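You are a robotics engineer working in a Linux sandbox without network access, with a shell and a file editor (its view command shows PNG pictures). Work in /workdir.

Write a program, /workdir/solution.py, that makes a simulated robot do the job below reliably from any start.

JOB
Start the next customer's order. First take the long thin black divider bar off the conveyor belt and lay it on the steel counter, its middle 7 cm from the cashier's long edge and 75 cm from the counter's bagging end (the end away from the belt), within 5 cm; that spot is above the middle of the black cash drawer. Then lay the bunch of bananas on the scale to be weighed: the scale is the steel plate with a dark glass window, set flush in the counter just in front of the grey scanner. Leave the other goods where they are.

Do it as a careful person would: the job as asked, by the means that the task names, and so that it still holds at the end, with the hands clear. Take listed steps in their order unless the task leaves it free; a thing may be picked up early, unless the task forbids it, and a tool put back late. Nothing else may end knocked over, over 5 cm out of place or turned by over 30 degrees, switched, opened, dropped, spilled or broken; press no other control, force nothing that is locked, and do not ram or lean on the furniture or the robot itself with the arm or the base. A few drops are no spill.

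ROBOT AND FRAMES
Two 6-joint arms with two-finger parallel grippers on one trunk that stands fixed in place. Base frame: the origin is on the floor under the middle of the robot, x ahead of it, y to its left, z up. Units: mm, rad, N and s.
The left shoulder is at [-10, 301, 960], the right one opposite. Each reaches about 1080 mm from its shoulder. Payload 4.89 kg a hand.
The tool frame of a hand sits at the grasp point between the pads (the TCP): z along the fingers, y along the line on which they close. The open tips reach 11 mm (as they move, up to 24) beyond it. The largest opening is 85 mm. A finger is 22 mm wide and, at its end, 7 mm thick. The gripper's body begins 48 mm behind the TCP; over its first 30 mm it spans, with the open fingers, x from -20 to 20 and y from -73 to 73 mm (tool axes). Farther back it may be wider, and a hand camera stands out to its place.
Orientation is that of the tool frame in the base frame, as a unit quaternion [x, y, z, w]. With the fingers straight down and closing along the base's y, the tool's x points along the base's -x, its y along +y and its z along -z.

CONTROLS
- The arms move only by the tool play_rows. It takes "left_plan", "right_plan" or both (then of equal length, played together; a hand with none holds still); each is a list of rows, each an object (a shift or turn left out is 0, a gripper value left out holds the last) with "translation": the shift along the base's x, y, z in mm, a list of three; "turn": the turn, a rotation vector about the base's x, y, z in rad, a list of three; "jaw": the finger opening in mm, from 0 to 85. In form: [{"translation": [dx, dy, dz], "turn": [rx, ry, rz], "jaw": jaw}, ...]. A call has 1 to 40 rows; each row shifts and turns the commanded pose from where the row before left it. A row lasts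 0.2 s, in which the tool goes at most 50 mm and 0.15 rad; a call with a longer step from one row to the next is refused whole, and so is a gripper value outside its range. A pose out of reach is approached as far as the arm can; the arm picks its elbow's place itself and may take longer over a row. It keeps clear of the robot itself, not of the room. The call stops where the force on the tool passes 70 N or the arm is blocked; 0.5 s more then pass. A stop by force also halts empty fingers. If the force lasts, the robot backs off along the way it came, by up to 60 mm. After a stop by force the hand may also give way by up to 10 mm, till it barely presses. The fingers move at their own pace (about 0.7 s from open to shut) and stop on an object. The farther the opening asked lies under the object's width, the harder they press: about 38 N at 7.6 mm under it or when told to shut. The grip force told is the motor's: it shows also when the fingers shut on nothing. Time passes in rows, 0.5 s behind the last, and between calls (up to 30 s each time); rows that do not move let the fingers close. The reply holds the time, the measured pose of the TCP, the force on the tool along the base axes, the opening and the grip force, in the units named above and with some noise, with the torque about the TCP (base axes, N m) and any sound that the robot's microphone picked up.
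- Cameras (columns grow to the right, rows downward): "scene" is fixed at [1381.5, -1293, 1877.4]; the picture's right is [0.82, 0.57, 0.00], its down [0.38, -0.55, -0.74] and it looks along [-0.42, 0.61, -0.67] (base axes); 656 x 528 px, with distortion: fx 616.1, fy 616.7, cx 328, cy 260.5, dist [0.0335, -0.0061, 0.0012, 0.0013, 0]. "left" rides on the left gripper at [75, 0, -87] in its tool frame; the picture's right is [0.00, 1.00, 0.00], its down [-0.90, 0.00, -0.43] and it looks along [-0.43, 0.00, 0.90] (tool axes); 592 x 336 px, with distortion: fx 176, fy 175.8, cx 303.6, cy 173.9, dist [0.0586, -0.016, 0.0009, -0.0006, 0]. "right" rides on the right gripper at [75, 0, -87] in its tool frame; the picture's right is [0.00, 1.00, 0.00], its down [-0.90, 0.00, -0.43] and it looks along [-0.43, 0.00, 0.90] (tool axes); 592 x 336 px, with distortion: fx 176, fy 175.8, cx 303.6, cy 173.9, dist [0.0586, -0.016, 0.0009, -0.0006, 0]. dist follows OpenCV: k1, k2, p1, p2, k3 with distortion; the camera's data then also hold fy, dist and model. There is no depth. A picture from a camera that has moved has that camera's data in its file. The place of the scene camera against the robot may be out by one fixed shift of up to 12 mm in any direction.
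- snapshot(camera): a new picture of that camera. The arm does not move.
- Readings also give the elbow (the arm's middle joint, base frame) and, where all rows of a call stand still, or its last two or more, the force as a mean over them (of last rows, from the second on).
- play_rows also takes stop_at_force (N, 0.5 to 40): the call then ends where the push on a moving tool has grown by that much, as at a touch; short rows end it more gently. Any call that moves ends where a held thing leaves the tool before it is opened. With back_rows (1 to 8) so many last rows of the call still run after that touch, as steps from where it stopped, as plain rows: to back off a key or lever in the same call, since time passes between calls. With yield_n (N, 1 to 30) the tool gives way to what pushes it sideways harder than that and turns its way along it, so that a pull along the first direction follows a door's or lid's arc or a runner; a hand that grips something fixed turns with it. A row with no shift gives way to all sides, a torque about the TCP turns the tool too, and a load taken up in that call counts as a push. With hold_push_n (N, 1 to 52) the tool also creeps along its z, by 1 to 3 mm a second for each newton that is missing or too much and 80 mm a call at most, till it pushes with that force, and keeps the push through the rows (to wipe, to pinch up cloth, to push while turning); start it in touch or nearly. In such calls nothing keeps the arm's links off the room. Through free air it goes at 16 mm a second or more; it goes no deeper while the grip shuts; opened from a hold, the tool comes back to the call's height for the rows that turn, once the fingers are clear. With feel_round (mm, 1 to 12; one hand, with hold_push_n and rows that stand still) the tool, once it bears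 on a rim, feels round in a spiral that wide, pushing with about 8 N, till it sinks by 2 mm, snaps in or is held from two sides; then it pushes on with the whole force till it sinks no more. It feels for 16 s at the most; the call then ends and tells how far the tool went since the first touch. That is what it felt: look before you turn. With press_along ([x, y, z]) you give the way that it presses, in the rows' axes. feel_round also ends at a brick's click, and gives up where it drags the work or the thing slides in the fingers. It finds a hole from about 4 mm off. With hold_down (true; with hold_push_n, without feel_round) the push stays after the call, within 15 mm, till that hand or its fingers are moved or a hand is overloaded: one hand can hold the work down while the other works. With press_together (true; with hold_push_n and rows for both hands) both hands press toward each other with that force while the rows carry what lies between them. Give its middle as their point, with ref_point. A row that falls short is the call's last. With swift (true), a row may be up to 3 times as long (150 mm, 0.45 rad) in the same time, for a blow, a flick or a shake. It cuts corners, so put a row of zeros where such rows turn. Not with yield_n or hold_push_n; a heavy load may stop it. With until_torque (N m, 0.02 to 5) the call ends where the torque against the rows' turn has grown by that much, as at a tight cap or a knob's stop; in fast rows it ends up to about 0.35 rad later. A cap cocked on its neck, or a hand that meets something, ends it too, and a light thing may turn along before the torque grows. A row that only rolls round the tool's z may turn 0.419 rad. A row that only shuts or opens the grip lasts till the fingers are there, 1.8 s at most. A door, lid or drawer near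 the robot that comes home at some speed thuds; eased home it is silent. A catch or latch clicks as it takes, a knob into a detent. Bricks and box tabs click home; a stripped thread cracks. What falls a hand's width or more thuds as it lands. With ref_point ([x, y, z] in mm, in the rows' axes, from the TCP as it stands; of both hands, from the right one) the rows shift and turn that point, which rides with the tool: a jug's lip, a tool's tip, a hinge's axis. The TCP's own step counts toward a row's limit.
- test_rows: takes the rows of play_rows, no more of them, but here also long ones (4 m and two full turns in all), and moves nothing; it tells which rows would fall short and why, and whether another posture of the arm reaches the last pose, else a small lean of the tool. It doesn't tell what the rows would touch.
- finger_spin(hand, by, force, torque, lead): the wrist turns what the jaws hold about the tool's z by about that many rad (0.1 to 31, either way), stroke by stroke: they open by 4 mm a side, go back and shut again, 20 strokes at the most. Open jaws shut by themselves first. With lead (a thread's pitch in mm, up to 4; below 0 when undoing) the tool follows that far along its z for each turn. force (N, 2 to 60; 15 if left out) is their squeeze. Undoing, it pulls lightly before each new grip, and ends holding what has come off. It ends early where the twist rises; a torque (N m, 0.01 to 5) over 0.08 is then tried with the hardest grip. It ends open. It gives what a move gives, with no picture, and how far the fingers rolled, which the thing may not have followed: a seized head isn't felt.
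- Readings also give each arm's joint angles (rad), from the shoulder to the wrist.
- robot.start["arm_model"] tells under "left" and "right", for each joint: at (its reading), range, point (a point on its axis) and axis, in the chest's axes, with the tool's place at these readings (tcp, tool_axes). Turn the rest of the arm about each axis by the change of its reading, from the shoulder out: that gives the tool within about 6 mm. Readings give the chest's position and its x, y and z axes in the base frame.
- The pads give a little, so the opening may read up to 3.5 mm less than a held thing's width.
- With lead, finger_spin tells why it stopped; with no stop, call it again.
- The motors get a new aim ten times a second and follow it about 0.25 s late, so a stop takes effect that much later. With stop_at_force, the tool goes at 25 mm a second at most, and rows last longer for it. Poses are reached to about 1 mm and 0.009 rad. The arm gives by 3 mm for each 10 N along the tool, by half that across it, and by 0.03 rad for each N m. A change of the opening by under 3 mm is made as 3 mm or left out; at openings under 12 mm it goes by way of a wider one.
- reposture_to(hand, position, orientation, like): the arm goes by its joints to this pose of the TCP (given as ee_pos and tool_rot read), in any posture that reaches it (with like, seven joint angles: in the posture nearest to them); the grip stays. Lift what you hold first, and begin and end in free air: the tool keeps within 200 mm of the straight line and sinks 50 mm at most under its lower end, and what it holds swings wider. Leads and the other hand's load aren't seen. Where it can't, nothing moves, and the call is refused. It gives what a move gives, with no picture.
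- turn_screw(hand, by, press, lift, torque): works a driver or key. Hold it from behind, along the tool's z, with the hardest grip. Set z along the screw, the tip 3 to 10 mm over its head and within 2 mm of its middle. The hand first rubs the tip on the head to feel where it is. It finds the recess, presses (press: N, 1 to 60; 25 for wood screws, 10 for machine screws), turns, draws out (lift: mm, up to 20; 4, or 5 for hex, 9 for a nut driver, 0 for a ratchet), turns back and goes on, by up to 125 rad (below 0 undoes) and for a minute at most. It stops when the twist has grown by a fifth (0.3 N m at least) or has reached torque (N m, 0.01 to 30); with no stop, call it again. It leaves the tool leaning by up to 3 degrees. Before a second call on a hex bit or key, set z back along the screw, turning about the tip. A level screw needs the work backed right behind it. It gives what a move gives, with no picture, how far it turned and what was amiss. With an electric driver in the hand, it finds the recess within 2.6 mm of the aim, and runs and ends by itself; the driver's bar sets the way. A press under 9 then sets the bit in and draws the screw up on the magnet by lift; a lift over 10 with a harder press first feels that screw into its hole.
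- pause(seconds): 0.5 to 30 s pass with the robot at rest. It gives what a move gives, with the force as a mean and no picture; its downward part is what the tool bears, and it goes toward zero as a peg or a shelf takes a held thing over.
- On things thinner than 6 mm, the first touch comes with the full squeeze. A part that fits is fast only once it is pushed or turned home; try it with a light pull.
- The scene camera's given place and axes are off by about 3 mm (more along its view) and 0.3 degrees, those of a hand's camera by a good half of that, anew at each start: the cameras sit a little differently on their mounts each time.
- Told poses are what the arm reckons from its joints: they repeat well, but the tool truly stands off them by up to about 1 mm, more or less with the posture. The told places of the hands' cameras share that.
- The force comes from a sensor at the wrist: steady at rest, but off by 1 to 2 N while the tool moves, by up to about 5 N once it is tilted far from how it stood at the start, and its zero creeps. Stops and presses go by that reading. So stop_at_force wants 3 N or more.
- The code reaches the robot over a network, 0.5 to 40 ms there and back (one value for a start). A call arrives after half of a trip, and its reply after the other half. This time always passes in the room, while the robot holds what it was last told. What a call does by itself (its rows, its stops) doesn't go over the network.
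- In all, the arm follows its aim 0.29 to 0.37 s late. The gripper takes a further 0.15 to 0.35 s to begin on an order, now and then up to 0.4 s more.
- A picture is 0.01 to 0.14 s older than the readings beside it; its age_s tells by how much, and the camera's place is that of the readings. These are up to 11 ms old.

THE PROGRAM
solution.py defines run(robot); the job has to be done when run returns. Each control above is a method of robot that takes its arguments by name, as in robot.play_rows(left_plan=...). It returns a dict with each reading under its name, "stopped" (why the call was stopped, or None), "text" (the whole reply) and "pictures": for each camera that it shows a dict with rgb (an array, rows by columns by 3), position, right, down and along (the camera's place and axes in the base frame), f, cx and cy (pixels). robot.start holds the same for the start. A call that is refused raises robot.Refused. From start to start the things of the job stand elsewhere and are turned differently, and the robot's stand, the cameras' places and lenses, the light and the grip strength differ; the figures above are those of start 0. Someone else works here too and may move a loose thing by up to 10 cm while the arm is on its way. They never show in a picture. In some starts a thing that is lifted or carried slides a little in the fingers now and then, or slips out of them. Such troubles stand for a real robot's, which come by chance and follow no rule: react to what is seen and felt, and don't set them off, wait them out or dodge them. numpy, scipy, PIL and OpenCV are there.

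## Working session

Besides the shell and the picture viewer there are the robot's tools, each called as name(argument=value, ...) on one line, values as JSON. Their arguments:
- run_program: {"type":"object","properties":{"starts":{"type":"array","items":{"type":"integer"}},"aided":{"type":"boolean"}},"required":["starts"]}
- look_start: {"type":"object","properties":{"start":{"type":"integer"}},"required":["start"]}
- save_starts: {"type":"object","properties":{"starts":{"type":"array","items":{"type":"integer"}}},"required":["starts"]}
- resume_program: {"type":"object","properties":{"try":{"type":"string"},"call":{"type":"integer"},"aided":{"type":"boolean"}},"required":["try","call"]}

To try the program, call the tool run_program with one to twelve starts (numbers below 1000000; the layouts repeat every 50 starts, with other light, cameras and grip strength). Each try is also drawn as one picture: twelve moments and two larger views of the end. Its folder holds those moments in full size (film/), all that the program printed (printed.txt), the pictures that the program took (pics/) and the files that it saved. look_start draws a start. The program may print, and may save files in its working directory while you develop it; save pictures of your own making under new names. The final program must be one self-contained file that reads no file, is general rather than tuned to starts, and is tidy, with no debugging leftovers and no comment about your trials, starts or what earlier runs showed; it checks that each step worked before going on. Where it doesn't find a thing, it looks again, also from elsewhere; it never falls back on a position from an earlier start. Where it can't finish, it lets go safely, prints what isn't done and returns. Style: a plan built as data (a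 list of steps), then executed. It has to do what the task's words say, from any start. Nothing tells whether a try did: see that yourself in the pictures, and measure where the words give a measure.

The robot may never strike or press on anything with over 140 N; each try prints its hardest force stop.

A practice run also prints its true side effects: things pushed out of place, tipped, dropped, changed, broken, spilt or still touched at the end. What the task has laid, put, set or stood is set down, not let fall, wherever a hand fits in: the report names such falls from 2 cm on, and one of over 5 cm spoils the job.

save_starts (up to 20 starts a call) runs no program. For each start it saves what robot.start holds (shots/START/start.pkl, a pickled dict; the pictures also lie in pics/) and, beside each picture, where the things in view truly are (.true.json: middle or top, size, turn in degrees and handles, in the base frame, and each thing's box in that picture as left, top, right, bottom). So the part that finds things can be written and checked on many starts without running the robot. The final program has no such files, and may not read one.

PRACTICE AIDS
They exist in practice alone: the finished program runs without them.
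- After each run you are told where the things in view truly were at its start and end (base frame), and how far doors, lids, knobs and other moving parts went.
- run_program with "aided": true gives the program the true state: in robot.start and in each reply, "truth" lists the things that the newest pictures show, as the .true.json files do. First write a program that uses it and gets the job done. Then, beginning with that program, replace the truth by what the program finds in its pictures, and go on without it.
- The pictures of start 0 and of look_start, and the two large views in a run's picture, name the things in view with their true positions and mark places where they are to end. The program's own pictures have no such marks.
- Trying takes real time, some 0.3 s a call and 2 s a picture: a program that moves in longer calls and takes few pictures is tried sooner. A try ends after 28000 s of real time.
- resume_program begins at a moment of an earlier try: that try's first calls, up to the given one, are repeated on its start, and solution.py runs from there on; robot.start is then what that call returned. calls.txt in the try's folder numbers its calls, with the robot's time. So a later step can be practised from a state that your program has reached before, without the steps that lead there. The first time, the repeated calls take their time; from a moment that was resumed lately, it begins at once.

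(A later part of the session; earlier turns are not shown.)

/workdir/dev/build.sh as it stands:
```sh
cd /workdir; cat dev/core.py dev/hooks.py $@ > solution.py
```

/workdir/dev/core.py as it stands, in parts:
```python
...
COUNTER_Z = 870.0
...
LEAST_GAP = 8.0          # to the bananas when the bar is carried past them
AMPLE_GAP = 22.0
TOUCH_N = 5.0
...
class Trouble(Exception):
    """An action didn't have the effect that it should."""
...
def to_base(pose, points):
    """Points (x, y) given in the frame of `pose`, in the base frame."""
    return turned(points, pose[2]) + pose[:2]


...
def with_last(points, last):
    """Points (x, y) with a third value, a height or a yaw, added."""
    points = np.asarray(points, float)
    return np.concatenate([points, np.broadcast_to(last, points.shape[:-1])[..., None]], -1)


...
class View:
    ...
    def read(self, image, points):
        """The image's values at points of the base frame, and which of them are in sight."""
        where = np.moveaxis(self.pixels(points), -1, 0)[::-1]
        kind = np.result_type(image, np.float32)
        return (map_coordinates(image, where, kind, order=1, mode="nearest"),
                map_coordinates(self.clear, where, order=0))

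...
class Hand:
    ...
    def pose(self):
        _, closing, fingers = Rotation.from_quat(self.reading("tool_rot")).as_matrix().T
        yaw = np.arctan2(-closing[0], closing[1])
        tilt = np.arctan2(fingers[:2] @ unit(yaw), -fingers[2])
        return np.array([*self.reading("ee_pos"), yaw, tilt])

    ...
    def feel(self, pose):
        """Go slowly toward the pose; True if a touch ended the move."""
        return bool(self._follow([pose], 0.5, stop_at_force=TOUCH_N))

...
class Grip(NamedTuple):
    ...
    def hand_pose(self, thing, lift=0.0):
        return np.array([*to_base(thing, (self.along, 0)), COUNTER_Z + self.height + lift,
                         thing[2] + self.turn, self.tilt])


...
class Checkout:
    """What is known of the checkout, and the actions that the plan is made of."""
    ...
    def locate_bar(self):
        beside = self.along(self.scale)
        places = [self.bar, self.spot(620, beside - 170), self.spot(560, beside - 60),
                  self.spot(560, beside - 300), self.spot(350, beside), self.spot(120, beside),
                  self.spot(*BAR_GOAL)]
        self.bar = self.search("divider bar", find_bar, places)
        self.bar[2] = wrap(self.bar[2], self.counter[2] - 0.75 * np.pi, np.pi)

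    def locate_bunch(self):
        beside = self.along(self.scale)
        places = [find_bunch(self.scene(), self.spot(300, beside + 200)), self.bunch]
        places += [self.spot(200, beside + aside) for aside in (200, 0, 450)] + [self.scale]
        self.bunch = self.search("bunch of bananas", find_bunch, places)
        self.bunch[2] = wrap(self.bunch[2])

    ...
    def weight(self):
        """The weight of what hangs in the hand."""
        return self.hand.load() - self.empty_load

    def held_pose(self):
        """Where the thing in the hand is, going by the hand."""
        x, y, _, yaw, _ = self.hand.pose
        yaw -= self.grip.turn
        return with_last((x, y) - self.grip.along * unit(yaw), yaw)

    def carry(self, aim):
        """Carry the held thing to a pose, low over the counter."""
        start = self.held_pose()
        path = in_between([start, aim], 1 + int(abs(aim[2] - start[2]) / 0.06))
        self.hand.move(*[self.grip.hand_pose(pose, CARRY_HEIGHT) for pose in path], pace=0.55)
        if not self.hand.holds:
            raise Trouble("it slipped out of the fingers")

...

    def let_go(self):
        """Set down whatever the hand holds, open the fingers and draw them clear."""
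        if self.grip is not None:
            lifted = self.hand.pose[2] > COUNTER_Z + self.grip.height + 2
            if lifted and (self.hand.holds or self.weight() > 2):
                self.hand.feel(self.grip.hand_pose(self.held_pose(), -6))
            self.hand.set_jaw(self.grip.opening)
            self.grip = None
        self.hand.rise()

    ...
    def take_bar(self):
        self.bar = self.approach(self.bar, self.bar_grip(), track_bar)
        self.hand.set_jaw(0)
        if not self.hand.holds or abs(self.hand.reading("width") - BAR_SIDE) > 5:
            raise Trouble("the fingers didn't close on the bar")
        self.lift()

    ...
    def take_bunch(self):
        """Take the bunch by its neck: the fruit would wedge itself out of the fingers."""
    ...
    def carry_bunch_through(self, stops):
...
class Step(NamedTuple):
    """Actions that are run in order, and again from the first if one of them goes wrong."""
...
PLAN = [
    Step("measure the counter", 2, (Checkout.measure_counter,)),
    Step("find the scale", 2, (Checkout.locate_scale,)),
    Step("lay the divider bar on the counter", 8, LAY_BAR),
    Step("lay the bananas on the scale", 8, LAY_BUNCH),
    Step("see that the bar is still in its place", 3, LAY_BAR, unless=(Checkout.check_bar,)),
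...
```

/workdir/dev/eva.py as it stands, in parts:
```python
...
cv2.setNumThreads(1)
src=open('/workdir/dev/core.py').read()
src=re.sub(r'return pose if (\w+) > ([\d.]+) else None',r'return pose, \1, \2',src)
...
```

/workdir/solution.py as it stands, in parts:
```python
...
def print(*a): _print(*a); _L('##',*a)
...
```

View /workdir/runs/018_start23/film.png

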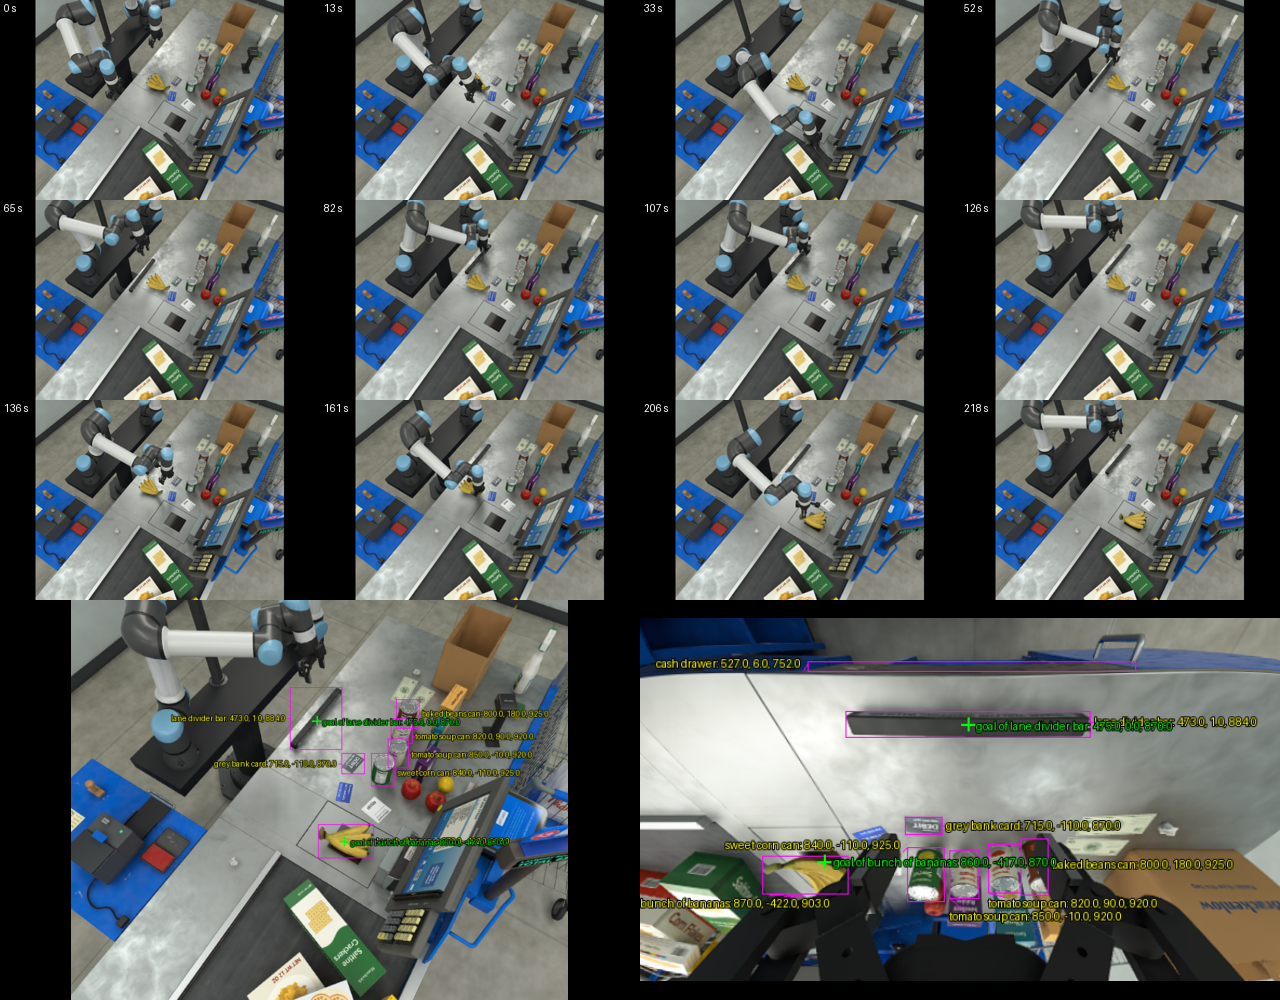

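```bash
cd /workdir && for d in runs/017_* runs/018_*; do echo "$d"; grep -E '^feel' $d/log.txt | sed -E 's/ q \[[^]]*\]//; s/stopped.*/STOP/' | cut -c1-100 | paste - - ; done; grep -h -B1 -A3 "right_moment" runs/018_start21/calls.txt | head -5; head -30 runs/018_start21/calls.txt | tail -5
```

```text
runs/017_start107
feel 27.4 [922.1, -575.5, 897.8] F [-0.2, 0.3, 0.5] w 52.4 0.2  	feel 51.9 [423.5, 75.8, 897.9] F [0.8, 1.3, 2.9] w 28.1 40.9 STOP
feel 84.7 [588.6, -211.1, 907.8] F [0.5, -0.1, 1.1] w 63.9 0.0  	feel 120.2 [760.9, -385.7, 908.2] F [-0.4, 0.3, -3.6] w 29.9 6.0 STOP
runs/017_start158
feel 27.2 [972.1, -573.3, 897.6] F [-1.1, -0.7, 1.0] w 52.4 0.0  	feel 51.8 [479.7, 75.3, 897.8] F [-1.3, 1.1, 1.2] w 28.1 26.9 STOP
feel 73.5 [579.8, -280.5, 907.9] F [-0.6, 0.3, 0.2] w 64.4 0.0  	feel 120.0 [808.3, -453.3, 908.0] F [-0.3, -0.7, -4.4] w 29.2 10.3 STOP
runs/017_start209
feel 27.6 [974.0, -575.0, 897.2] F [0.7, 0.9, 1.4] w 52.0 0.1  	feel 52.5 [473.5, 73.5, 899.2] F [-0.4, 1.3, 0.0] w 28.0 23.1 STOP
feel 74.0 [612.1, -257.6, 908.5] F [0.0, -0.2, 0.2] w 64.4 0.0  	feel 131.3 [650.5, -458.5, 907.6] F [0.1, 0.2, 0.2] w 64.0 0.0  
feel 182.1 [811.7, -454.3, 909.2] F [0.2, 0.0, -5.1] w 30.0 9.7 STOP	
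runs/017_start260
feel 28.5 [971.2, -621.0, 897.6] F [-0.5, 1.0, 0.1] w 52.4 0.1  	feel 53.9 [477.3, 25.4, 898.4] F [-1.9, -0.1, -1.1] w 28.1 35.9 STOP
feel 75.3 [612.1, -172.8, 907.6] F [-0.3, 0.1, 0.3] w 64.0 0.1  	feel 122.6 [808.1, -431.2, 911.6] F [0.1, 0.4, -3.3] w 29.6 11.4 STOP
runs/017_start4
feel 27.7 [1020.6, -572.8, 897.0] F [-0.6, 1.1, -0.3] w 51.8 0.1  	feel 51.9 [526.6, 76.4, 904.6] F [-1.5, 1.5, 1.3] w 28.1 31.6 STOP
feel 71.7 [729.0, -229.5, 907.9] F [-0.3, 0.4, 0.7] w 64.4 0.2  	feel 129.6 [857.6, -454.2, 909.8] F [-0.4, -0.1, -3.7] w 29.2 13.4 STOP
runs/017_start56
feel 27.4 [1019.4, -569.8, 897.6] F [0.5, 0.0, 0.2] w 52.4 0.0  	feel 52.4 [528.9, 76.1, 897.8] F [0.2, 0.1, 0.9] w 28.1 20.3 STOP
feel 87.6 [674.2, -67.2, 908.0] F [0.0, 0.0, 0.7] w 64.2 0.0  	feel 145.1 [855.4, -385.5, 910.0] F [0.3, 0.3, -3.8] w 29.3 10.7 STOP
runs/018_start13
feel 27.0 [968.6, -620.9, 898.3] F [0.8, 0.3, 0.6] w 52.5 0.1  	feel 52.4 [477.7, 24.7, 897.9] F [0.4, -0.4, 1.1] w 28.0 21.1 STOP
feel 73.5 [612.7, -177.1, 908.3] F [0.1, 0.3, 0.0] w 64.3 0.1  	feel 134.3 [805.3, -435.1, 909.7] F [0.5, 0.3, -4.4] w 28.8 12.0 STOP
runs/018_start15
feel 27.5 [922.6, -574.8, 897.5] F [-1.1, 0.6, -0.3] w 52.4 0.1  	feel 53.0 [425.4, 74.6, 902.0] F [-0.4, -0.8, 0.3] w 28.1 31.7 STOP
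feel 81.9 [470.7, -158.0, 908.3] F [0.7, 0.0, -0.3] w 63.9 0.0  	feel 126.3 [749.8, -417.0, 906.5] F [-0.3, 0.1, -4.1] w 28.7 12.1 STOP
runs/018_start20
feel 26.4 [972.4, -574.2, 897.5] F [0.1, 0.1, 1.9] w 52.3 0.2  	feel 51.3 [474.4, 75.1, 901.7] F [-0.4, 0.5, 1.3] w 28.1 35.5 STOP
feel 72.7 [617.8, -267.9, 907.8] F [-0.3, 0.1, 0.2] w 64.1 0.0  	feel 112.0 [808.6, -454.2, 922.6] F [-0.2, -0.4, -4.6] w 30.0 12.0 STOP
runs/018_start21
feel 27.0 [920.4, -572.4, 897.9] F [-0.1, 0.4, 0.5] w 52.5 0.0  	feel 52.4 [423.8, 73.7, 899.6] F [0.7, 0.1, 1.1] w 27.9 37.7 STOP
feel 81.0 [420.6, -256.4, 908.4] F [-0.5, -0.1, 0.3] w 64.0 0.1  	feel 116.1 [749.1, -417.2, 908.8] F [0.1, 0.1, -5.4] w 30.0 9.9 STOP
runs/018_start23
feel 28.1 [974.8, -574.8, 897.7] F [-1.3, -0.5, 1.2] w 52.3 0.1  	feel 72.2 [449.9, -137.9, 897.9] F [-0.1, -0.6, 0.9] w 52.3 0.1  
feel 106.7 [476.3, 71.1, 897.8] F [0.2, -0.5, 1.0] w 51.9 0.1  	feel 117.0 [473.5, 72.2, 898.1] F [-0.3, -1.1, 1.2] w 28.1 31.2 STOP
feel 147.4 [658.3, -297.5, 908.5] F [-0.1, -0.9, 1.7] w 64.0 0.1  	feel 202.9 [806.8, -453.9, 920.5] F [-0.1, -1.3, -4.0] w 29.6 16.8 STOP
runs/018_start26
feel 27.9 [973.2, -571.4, 897.4] F [-0.5, 0.7, -0.5] w 52.1 0.1  	feel 53.0 [477.0, 73.7, 898.7] F [0.5, -0.5, 0.5] w 27.9 29.9 STOP
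feel 72.4 [539.6, -222.8, 908.2] F [0.5, 1.0, -0.7] w 64.5 0.1  	feel 115.6 [798.6, -417.1, 906.6] F [-0.1, -0.2, -5.2] w 28.3 11.6 STOP
26 54.1 s play_rows
27 55.6 s play_rows
28 59.3 s play_rows
29 61.2 s play_rows
30 61.2 s snapshot
```

```bash
cd /workdir && python3 - <<'E'
p='/workdir/dev/core.py'
s=open(p).read()
def rep(a,b):
    global s
    assert s.count(a)==1,(s.count(a),a)
    s=s.replace(a,b)
rep("AMPLE_GAP = 22.0","AMPLE_GAP = 16.0")
rep('''    def let_go(self):
        """Set down whatever the hand holds, open the fingers and draw them clear."""
        if self.grip is not None:
            lifted = self.hand.pose[2] > COUNTER_Z + self.grip.height + 2
            if lifted and (self.hand.holds or self.weight() > 2):
                self.hand.feel(self.grip.hand_pose(self.held_pose(), -6))
''','''    def set_down(self):
        """Lower the held thing to the first touch; if it hangs askew, on until it lies flat."""
        place = self.held_pose()
        self.hand.feel(self.grip.hand_pose(place, -6))
        for lift in np.arange(self.held_height() - 2, 0, -2):
            if self.weight() < -1 or self.hand.feel(self.grip.hand_pose(place, lift)):
                break

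    def let_go(self):
        """Set down whatever the hand holds, open the fingers and draw them clear."""
        if self.grip is not None:
            if self.held_height() > 2 and (self.hand.holds or self.weight() > 2):
                self.set_down()
''')
rep('''    def carry(self, aim):''','''    def held_height(self):
        return self.hand.pose[2] - COUNTER_Z - self.grip.height

    def carry(self, aim):''')
open(p,'w').write(s)
E
cat > dev/t_force.py <<'E'

# ===== recovery rehearsals: the thing is set down on the way, so that the program has to take it up from there
_S={}
_carry=Checkout.carry
def _scen():
    if 'k' not in _S:
        _S['k']={98:'A',74:'B',-100:'C',178:'D',-86:'E',72:'F',90:'G',89:'H',103:'I',104:'J'}.get(round(_T['bunch of bananas']['yaw']),'-'); _S['n']=0; print('SCENARIO',_S['k'])
    return _S['k']
def _c(self,aim):
    k=_scen(); isbar=self.grip.height==28; _S[isbar]=_S.get(isbar,0)+1
    plan={'A':(True,1,0.55),'B':(True,2,1),'C':(True,3,0.5),'D':(True,4,0.3),'E':(False,3,0.5),'I':(True,2,0.4),'J':(True,3,0.8)}.get(k)
    if plan and plan[:2]==(isbar,_S[isbar]):
        a=self.held_pose(); _carry(self,a+(aim-a)*plan[2]); raise Trouble('REHEARSAL stop')
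    _carry(self,aim)
Checkout.carry=_c
def _pre(c):
    c.locate_bunch(); k=_scen()
    if k=='F':
        c.take_bunch(); c.carry_bunch_through([c.bunch+(-85,40,0)]); c.let_go()
    if k in 'GH':
        c.locate_bar(); c.take_bar(); c.carry(with_last(to_base(c.bar,(75 if k=='G' else -90,0)),c.bar[2])); c.let_go(); c.bar=None
PLAN.insert(2,Step('REHEARSAL set-up',3,(_pre,)))
E
sh dev/build.sh dev/t_force.py; python3 -c "import ast;ast.parse(open('/workdir/solution.py').read())"
```

```text
(no output)
```

run_program(starts=[6,7,8,26,9,10], aided=true)

```text
start 6: the program ran to its end; ended at 221 s after 127 calls; force stops 1, the hardest at 70 N; side effects: none; picture: runs/019_start6/film.png
truly, at the start (base frame, mm): lane divider bar middle [1088.0, -593.0, 884.0], turned 162.0 degrees; front strip top [585.0, 0.0, 870.0], turned -90.0 degrees; bunch of bananas middle [642.0, -176.0, 903.0], turned 98.0 degrees; scale top [910.0, -417.0, 870.0], turned -90.0 degrees; grey bank card middle [765.0, -110.0, 870.0], turned -96.0 degrees; cash drawer middle [577.0, 6.0, 752.0], slid to 0.0 (shut 0.0, open 310.0); tomato soup can middle [870.0, 90.0, 920.0], turned -65.0 degrees; baked beans can middle [850.0, 180.0, 925.0], turned -90.0 degrees; crumpled receipt middle [621.0, -700.0, 885.0], turned -90.0 degrees; tomato soup can middle [900.0, -10.0, 920.0], turned -110.0 degrees; sweet corn can middle [890.0, -110.0, 925.0], turned -85.0 degrees; twenty dollar bill middle [765.0, 350.0, 870.0], its own corners [[727.0, 426.0, 870.0], [738.0, 270.0, 870.0], [803.0, 274.0, 870.0], [792.0, 430.0, 870.0]], 100% lying open; blue gift card middle [805.0, -245.0, 870.0], turned -70.0 degrees
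truly, at the end (base frame, mm): lane divider bar middle [528.0, 2.0, 884.0], turned 90.0 degrees; front strip top [585.0, 0.0, 870.0], turned -90.0 degrees; bunch of bananas middle [918.0, -423.0, 903.0], turned 148.0 degrees; scale top [910.0, -417.0, 870.0], turned -90.0 degrees; grey bank card middle [765.0, -110.0, 870.0], turned -96.0 degrees; cash drawer middle [577.0, 6.0, 752.0], slid to 0.0 (shut 0.0, open 310.0); tomato soup can middle [870.0, 90.0, 920.0], turned -65.0 degrees; baked beans can middle [850.0, 180.0, 925.0], turned -90.0 degrees; tomato soup can middle [900.0, -10.0, 920.0], turned -110.0 degrees; sweet corn can middle [890.0, -110.0, 925.0], turned -85.0 degrees
truly, parts that move: cash drawer slides from 0 (shut) to 310 (open) mm: 0 at the start, 0 to 0 on the way, 0 at the end; belt switch turns from -12 (shut) to 12 (open) degrees: -12 at the start, -12 to -12 on the way, -12 at the end; lane light switch turns from -12 (shut) to 12 (open) degrees: 12 at the start, 12 to 12 on the way, 12 at the end; till power switch turns from -12 (shut) to 12 (open) degrees: 12 at the start, 12 to 12 on the way, 12 at the end; scale platter slides from 0 (shut) to 8 (open) mm: 0 at the start, 0 to 0.3 on the way, 0.3 at the end; number seven key slides from 0 (shut) to 3 (open) mm: -0 at the start, -0 to -0 on the way, -0 at the end; total key slides from 0 (shut) to 3 (open) mm: -0 at the start, -0 to -0 on the way, -0 at the end; gift key slides from 0 (shut) to 3 (open) mm: -0 at the start, -0 to -0 on the way, -0 at the end
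done: measure the counter
done: find the scale
SCENARIO A
done: REHEARSAL set-up
lay the divider bar on the counter: REHEARSAL stop
lay the divider bar on the counter: stopped in row 21 (right hand): the force on the tool passed its limit at 70 N (the readings are from after the stop); the commanded pose is now the measured one
done: lay the divider bar on the counter
lay the bananas on the scale: it no longer lies where it was seen
done: lay the bananas on the scale
done: see that the bar is still in its place

start 7: the program ran to its end; ended at 160 s after 97 calls; force stops 0; side effects: none; picture: runs/019_start7/film.png
truly, at the start (base frame, mm): lane divider bar middle [988.0, -593.0, 884.0], turned 162.0 degrees; front strip top [485.0, 0.0, 870.0], turned -90.0 degrees; bunch of bananas middle [543.0, -201.0, 903.0], turned 74.0 degrees; scale top [810.0, -417.0, 870.0], turned -90.0 degrees; crumpled receipt middle [521.0, -700.0, 885.0], turned -90.0 degrees; grey bank card middle [665.0, -110.0, 870.0], turned -96.0 degrees; scale platter middle [816.0, -418.0, 864.0], slid to 0.0 (shut 0.0, open 8.0); blue gift card middle [705.0, -245.0, 870.0], turned -70.0 degrees; tomato soup can middle [770.0, 90.0, 920.0], turned -65.0 degrees; tomato soup can middle [800.0, -10.0, 920.0], turned -110.0 degrees; sweet corn can middle [790.0, -110.0, 925.0], turned -85.0 degrees; baked beans can middle [750.0, 180.0, 925.0], turned -90.0 degrees; coupon slip middle [845.0, -245.0, 870.0], its own corners [[811.0, -198.0, 870.0], [795.0, -274.0, 870.0], [878.0, -292.0, 870.0], [895.0, -216.0, 870.0]], 100% lying open
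truly, at the end (base frame, mm): lane divider bar middle [432.0, 3.0, 884.0], turned 91.0 degrees; front strip top [485.0, 0.0, 870.0], turned -90.0 degrees; bunch of bananas middle [819.0, -424.0, 903.0], turned 148.0 degrees; scale top [810.0, -417.0, 870.0], turned -90.0 degrees; grey bank card middle [665.0, -110.0, 870.0], turned -96.0 degrees; cash drawer middle [477.0, 6.0, 752.0], slid to 0.0 (shut 0.0, open 310.0); tomato soup can middle [770.0, 90.0, 920.0], turned -65.0 degrees; baked beans can middle [750.0, 180.0, 925.0], turned -90.0 degrees; tomato soup can middle [800.0, -10.0, 920.0], turned -110.0 degrees; sweet corn can middle [790.0, -110.0, 925.0], turned -85.0 degrees
truly, parts that move: scale platter slides from 0 (shut) to 8 (open) mm: 0 at the start, 0 to 0.3 on the way, 0.3 at the end; lane light switch turns from -12 (shut) to 12 (open) degrees: 12 at the start, 12 to 12 on the way, 12 at the end; belt switch turns from -12 (shut) to 12 (open) degrees: -12 at the start, -12 to -12 on the way, -12 at the end; till power switch turns from -12 (shut) to 12 (open) degrees: 12 at the start, 12 to 12 on the way, 12 at the end; number zero key slides from 0 (shut) to 3 (open) mm: -0 at the start, -0 to -0 on the way, -0 at the end; number one key slides from 0 (shut) to 3 (open) mm: -0 at the start, -0 to -0 on the way, -0 at the end; number four key slides from 0 (shut) to 3 (open) mm: -0 at the start, -0 to -0 on the way, -0 at the end; cash drawer slides from 0 (shut) to 310 (open) mm: 0 at the start, 0 to 0 on the way, 0 at the end
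done: measure the counter
done: find the scale
SCENARIO B
done: REHEARSAL set-up
lay the divider bar on the counter: REHEARSAL stop
done: lay the divider bar on the counter
done: lay the bananas on the scale
done: see that the bar is still in its place

start 8: the program ran to its end; ended at 361 s after 218 calls; force stops 0; side effects: bananas broken; picture: runs/019_start8/film.png
truly, at the start (base frame, mm): lane divider bar middle [1038.0, -593.0, 884.0], turned 162.0 degrees; front strip top [535.0, 0.0, 870.0], turned -90.0 degrees; bunch of bananas middle [591.0, -212.0, 903.0], turned -100.0 degrees; scale top [860.0, -417.0, 870.0], turned -90.0 degrees; lane light switch middle [421.0, -504.0, 766.0], turned to 12.0 degrees (shut -12.0, open 12.0); crumpled receipt middle [571.0, -700.0, 885.0], turned -90.0 degrees; belt switch middle [421.0, -418.0, 764.0], turned to -12.0 degrees (shut -12.0, open 12.0); till power switch middle [421.0, -332.0, 766.0], turned to 12.0 degrees (shut -12.0, open 12.0); grey bank card middle [715.0, -110.0, 870.0], turned -96.0 degrees; ink pad middle [335.0, -790.0, 878.0], turned 0.0 degrees; cash drawer middle [527.0, 6.0, 752.0], slid to 0.0 (shut 0.0, open 310.0); tomato soup can middle [820.0, 90.0, 920.0], turned -65.0 degrees; baked beans can middle [800.0, 180.0, 925.0], turned -90.0 degrees; printer test key middle [160.0, -834.0, 996.0], slid to -0.0 (shut 0.0, open 2.0); tomato soup can middle [850.0, -10.0, 920.0], turned -110.0 degrees; sweet corn can middle [840.0, -110.0, 925.0], turned -85.0 degrees
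truly, at the end (base frame, mm): lane divider bar middle [474.0, 0.0, 884.0], turned 90.0 degrees; front strip top [535.0, 0.0, 870.0], turned -90.0 degrees; bunch of bananas middle [871.0, -419.0, 903.0], turned -152.0 degrees; scale top [860.0, -417.0, 870.0], turned -90.0 degrees; grey bank card middle [715.0, -110.0, 870.0], turned -96.0 degrees; cash drawer middle [527.0, 6.0, 752.0], slid to 0.0 (shut 0.0, open 310.0); tomato soup can middle [820.0, 90.0, 920.0], turned -65.0 degrees; baked beans can middle [800.0, 180.0, 925.0], turned -90.0 degrees; tomato soup can middle [850.0, -10.0, 920.0], turned -110.0 degrees; sweet corn can middle [840.0, -110.0, 925.0], turned -85.0 degrees
truly, parts that move: lane light switch turns from -12 (shut) to 12 (open) degrees: 12 at the start, 12 to 12 on the way, 12 at the end; belt switch turns from -12 (shut) to 12 (open) degrees: -12 at the start, -12 to -12 on the way, -12 at the end; till power switch turns from -12 (shut) to 12 (open) degrees: 12 at the start, 12 to 12 on the way, 12 at the end; cash drawer slides from 0 (shut) to 310 (open) mm: 0 at the start, 0 to 0 on the way, 0 at the end; printer test key slides from 0 (shut) to 2 (open) mm: -0 at the start, -0 to -0 on the way, -0 at the end; scale platter slides from 0 (shut) to 8 (open) mm: 0 at the start, 0 to 0.3 on the way, 0.3 at the end; number zero key slides from 0 (shut) to 3 (open) mm: -0 at the start, -0 to -0 on the way, -0 at the end; number one key slides from 0 (shut) to 3 (open) mm: -0 at the start, -0 to -0 on the way, -0 at the end
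done: measure the counter
done: find the scale
SCENARIO C
done: REHEARSAL set-up
lay the divider bar on the counter: REHEARSAL stop
lay the divider bar on the counter: it slipped out of the fingers
lay the divider bar on the counter: stopped in row 19 (right hand): the held thing left the tool; the commanded pose is now the measured one
done: lay the divider bar on the counter
lay the bananas on the scale: it no longer lies where it was seen
lay the bananas on the scale: stopped in row 9 (right hand): the held thing left the tool; the commanded pose is now the measured one
lay the bananas on the scale: stopped in row 9 (right hand): the held thing left the tool; the commanded pose is now the measured one
done: lay the bananas on the scale
done: see that the bar is still in its place

start 26: the program ran to its end; ended at 157 s after 94 calls; force stops 0; side effects: none; picture: runs/019_start26/film.png
truly, at the start (base frame, mm): lane divider bar middle [1038.0, -593.0, 884.0], turned 162.0 degrees; front strip top [535.0, 0.0, 870.0], turned -90.0 degrees; bunch of bananas middle [607.0, -227.0, 903.0], turned 178.0 degrees; scale top [860.0, -417.0, 870.0], turned -90.0 degrees; grey bank card middle [715.0, -110.0, 870.0], turned -96.0 degrees; tomato soup can middle [820.0, 90.0, 920.0], turned -65.0 degrees; crumpled receipt middle [571.0, -700.0, 885.0], turned -90.0 degrees; baked beans can middle [800.0, 180.0, 925.0], turned -90.0 degrees; tomato soup can middle [850.0, -10.0, 920.0], turned -110.0 degrees; sweet corn can middle [840.0, -110.0, 925.0], turned -85.0 degrees; blue gift card middle [755.0, -245.0, 870.0], turned -70.0 degrees; macaroni box middle [950.0, 120.0, 960.0], turned -82.0 degrees; twenty dollar bill middle [715.0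, 350.0, 870.0], its own corners [[677.0, 425.0, 870.0], [688.0, 270.0, 870.0], [753.0, 274.0, 870.0], [743.0, 430.0, 870.0]], 100% lying open; raisin box middle [970.0, -10.0, 935.0], turned -96.0 degrees; ink pad middle [335.0, -790.0, 878.0], turned 0.0 degrees
truly, at the end (base frame, mm): lane divider bar middle [476.0, 5.0, 884.0], turned 89.0 degrees; front strip top [535.0, 0.0, 870.0], turned -90.0 degrees; bunch of bananas middle [871.0, -417.0, 903.0], turned 178.0 degrees; scale top [860.0, -417.0, 870.0], turned -90.0 degrees; grey bank card middle [715.0, -110.0, 870.0], turned -96.0 degrees; cash drawer middle [527.0, 6.0, 752.0], slid to 0.0 (shut 0.0, open 310.0); tomato soup can middle [820.0, 90.0, 920.0], turned -65.0 degrees; baked beans can middle [800.0, 180.0, 925.0], turned -90.0 degrees; tomato soup can middle [850.0, -10.0, 920.0], turned -110.0 degrees; sweet corn can middle [840.0, -110.0, 925.0], turned -85.0 degrees
truly, parts that move: lane light switch turns from -12 (shut) to 12 (open) degrees: 12 at the start, 12 to 12 on the way, 12 at the end; belt switch turns from -12 (shut) to 12 (open) degrees: -12 at the start, -12 to -12 on the way, -12 at the end; scale platter slides from 0 (shut) to 8 (open) mm: 0 at the start, 0 to 0.3 on the way, 0.3 at the end; number zero key slides from 0 (shut) to 3 (open) mm: -0 at the start, -0 to -0 on the way, -0 at the end; number one key slides from 0 (shut) to 3 (open) mm: -0 at the start, -0 to -0 on the way, -0 at the end; cash drawer slides from 0 (shut) to 310 (open) mm: 0 at the start, 0 to 0 on the way, 0 at the end; double zero key slides from 0 (shut) to 3 (open) mm: -0 at the start, -0 to -0 on the way, -0 at the end; number two key slides from 0 (shut) to 3 (open) mm: -0 at the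 start, -0 to -0 on the way, -0 at the end
done: measure the counter
done: find the scale
SCENARIO D
done: REHEARSAL set-up
lay the divider bar on the counter: REHEARSAL stop
done: lay the divider bar on the counter
done: lay the bananas on the scale
done: see that the bar is still in its place

start 9: the program ran to its end; ended at 282 s after 170 calls; force stops 0; side effects: none; picture: runs/019_start9/film.png
truly, at the start (base frame, mm): lane divider bar middle [1038.0, -593.0, 884.0], turned 162.0 degrees; front strip top [535.0, 0.0, 870.0], turned -90.0 degrees; bunch of bananas middle [609.0, -190.0, 903.0], turned -86.0 degrees; scale top [860.0, -417.0, 870.0], turned -90.0 degrees; lane light switch middle [421.0, -504.0, 766.0], turned to 12.0 degrees (shut -12.0, open 12.0); till power switch middle [421.0, -332.0, 766.0], turned to 12.0 degrees (shut -12.0, open 12.0); cash drawer middle [527.0, 6.0, 752.0], slid to 0.0 (shut 0.0, open 310.0); grey bank card middle [715.0, -110.0, 870.0], turned -96.0 degrees; crumpled receipt middle [571.0, -700.0, 885.0], turned -90.0 degrees; tomato soup can middle [820.0, 90.0, 920.0], turned -65.0 degrees; baked beans can middle [800.0, 180.0, 925.0], turned -90.0 degrees; tomato soup can middle [850.0, -10.0, 920.0], turned -110.0 degrees; sweet corn can middle [840.0, -110.0, 925.0], turned -85.0 degrees; blue gift card middle [755.0, -245.0, 870.0], turned -70.0 degrees; ink pad middle [335.0, -790.0, 878.0], turned 0.0 degrees
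truly, at the end (base frame, mm): lane divider bar middle [475.0, 3.0, 884.0], turned 90.0 degrees; front strip top [535.0, 0.0, 870.0], turned -90.0 degrees; bunch of bananas middle [869.0, -419.0, 903.0], turned 177.0 degrees; scale top [860.0, -417.0, 870.0], turned -90.0 degrees; grey bank card middle [715.0, -110.0, 870.0], turned -96.0 degrees; cash drawer middle [527.0, 6.0, 752.0], slid to 0.0 (shut 0.0, open 310.0); tomato soup can middle [820.0, 90.0, 920.0], turned -65.0 degrees; baked beans can middle [800.0, 180.0, 925.0], turned -90.0 degrees; tomato soup can middle [850.0, -10.0, 920.0], turned -110.0 degrees; sweet corn can middle [840.0, -110.0, 925.0], turned -85.0 degrees
truly, parts that move: lane light switch turns from -12 (shut) to 12 (open) degrees: 12 at the start, 12 to 12 on the way, 12 at the end; till power switch turns from -12 (shut) to 12 (open) degrees: 12 at the start, 12 to 12 on the way, 12 at the end; cash drawer slides from 0 (shut) to 310 (open) mm: 0 at the start, 0 to 0 on the way, 0 at the end; belt switch turns from -12 (shut) to 12 (open) degrees: -12 at the start, -12 to -12 on the way, -12 at the end; scale platter slides from 0 (shut) to 8 (open) mm: 0 at the start, 0 to 0.4 on the way, 0.3 at the end; number zero key slides from 0 (shut) to 3 (open) mm: -0 at the start, -0 to -0 on the way, -0 at the end; enter key slides from 0 (shut) to 3 (open) mm: -0 at the start, -0 to -0 on the way, -0 at the end; number seven key slides from 0 (shut) to 3 (open) mm: -0 at the start, -0 to -0 on the way, -0 at the end
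done: measure the counter
done: find the scale
SCENARIO E
done: REHEARSAL set-up
lay the divider bar on the counter: stopped in row 11 (right hand): the held thing left the tool; the commanded pose is now the measured one
lay the divider bar on the counter: stopped in row 6 (right hand): the held thing left the tool; the commanded pose is now the measured one
done: lay the divider bar on the counter
lay the bananas on the scale: REHEARSAL stop
done: lay the bananas on the scale
done: see that the bar is still in its place

start 10: the program ran to its end; ended at 291 s after 174 calls; force stops 0; side effects: none; picture: runs/019_start10/film.png
truly, at the start (base frame, mm): lane divider bar middle [1038.0, -643.0, 884.0], turned 162.0 degrees; front strip top [535.0, -50.0, 870.0], turned -90.0 degrees; bunch of bananas middle [592.0, -237.0, 903.0], turned 72.0 degrees; scale top [860.0, -467.0, 870.0], turned -90.0 degrees; crumpled receipt middle [571.0, -750.0, 885.0], turned -90.0 degrees; cash drawer middle [527.0, -44.0, 752.0], slid to 0.0 (shut 0.0, open 310.0); grey bank card middle [715.0, -160.0, 870.0], turned -96.0 degrees; tomato soup can middle [820.0, 40.0, 920.0], turned -65.0 degrees; baked beans can middle [800.0, 130.0, 925.0], turned -90.0 degrees; tomato soup can middle [850.0, -60.0, 920.0], turned -110.0 degrees; ink pad middle [335.0, -840.0, 878.0], turned 0.0 degrees; sweet corn can middle [840.0, -160.0, 925.0], turned -85.0 degrees
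truly, at the end (base frame, mm): lane divider bar middle [478.0, -46.0, 884.0], turned 90.0 degrees; front strip top [535.0, -50.0, 870.0], turned -90.0 degrees; bunch of bananas middle [869.0, -475.0, 903.0], turned 147.0 degrees; scale top [860.0, -467.0, 870.0], turned -90.0 degrees; grey bank card middle [715.0, -160.0, 870.0], turned -96.0 degrees; cash drawer middle [527.0, -44.0, 752.0], slid to 0.0 (shut 0.0, open 310.0); tomato soup can middle [820.0, 40.0, 920.0], turned -65.0 degrees; baked beans can middle [800.0, 130.0, 925.0], turned -90.0 degrees; tomato soup can middle [850.0, -60.0, 920.0], turned -110.0 degrees; sweet corn can middle [840.0, -160.0, 925.0], turned -85.0 degrees
truly, parts that move: cash drawer slides from 0 (shut) to 310 (open) mm: 0 at the start, 0 to 0 on the way, 0 at the end; lane light switch turns from -12 (shut) to 12 (open) degrees: 12 at the start, 12 to 12 on the way, 12 at the end; belt switch turns from -12 (shut) to 12 (open) degrees: -12 at the start, -12 to -12 on the way, -12 at the end; scale platter slides from 0 (shut) to 8 (open) mm: 0 at the start, 0 to 0.3 on the way, 0.3 at the end; number zero key slides from 0 (shut) to 3 (open) mm: -0 at the start, -0 to -0 on the way, -0 at the end; number one key slides from 0 (shut) to 3 (open) mm: -0 at the start, -0 to -0 on the way, -0 at the end; double zero key slides from 0 (shut) to 3 (open) mm: -0 at the start, -0 to -0 on the way, -0 at the end; number two key slides from 0 (shut) to 3 (open) mm: -0 at the start, -0 to -0 on the way, -0 at the end
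done: measure the counter
done: find the scale
SCENARIO F
REHEARSAL set-up: it no longer lies where it was seen
done: REHEARSAL set-up
done: lay the divider bar on the counter
done: lay the bananas on the scale
done: see that the bar is still in its place
```

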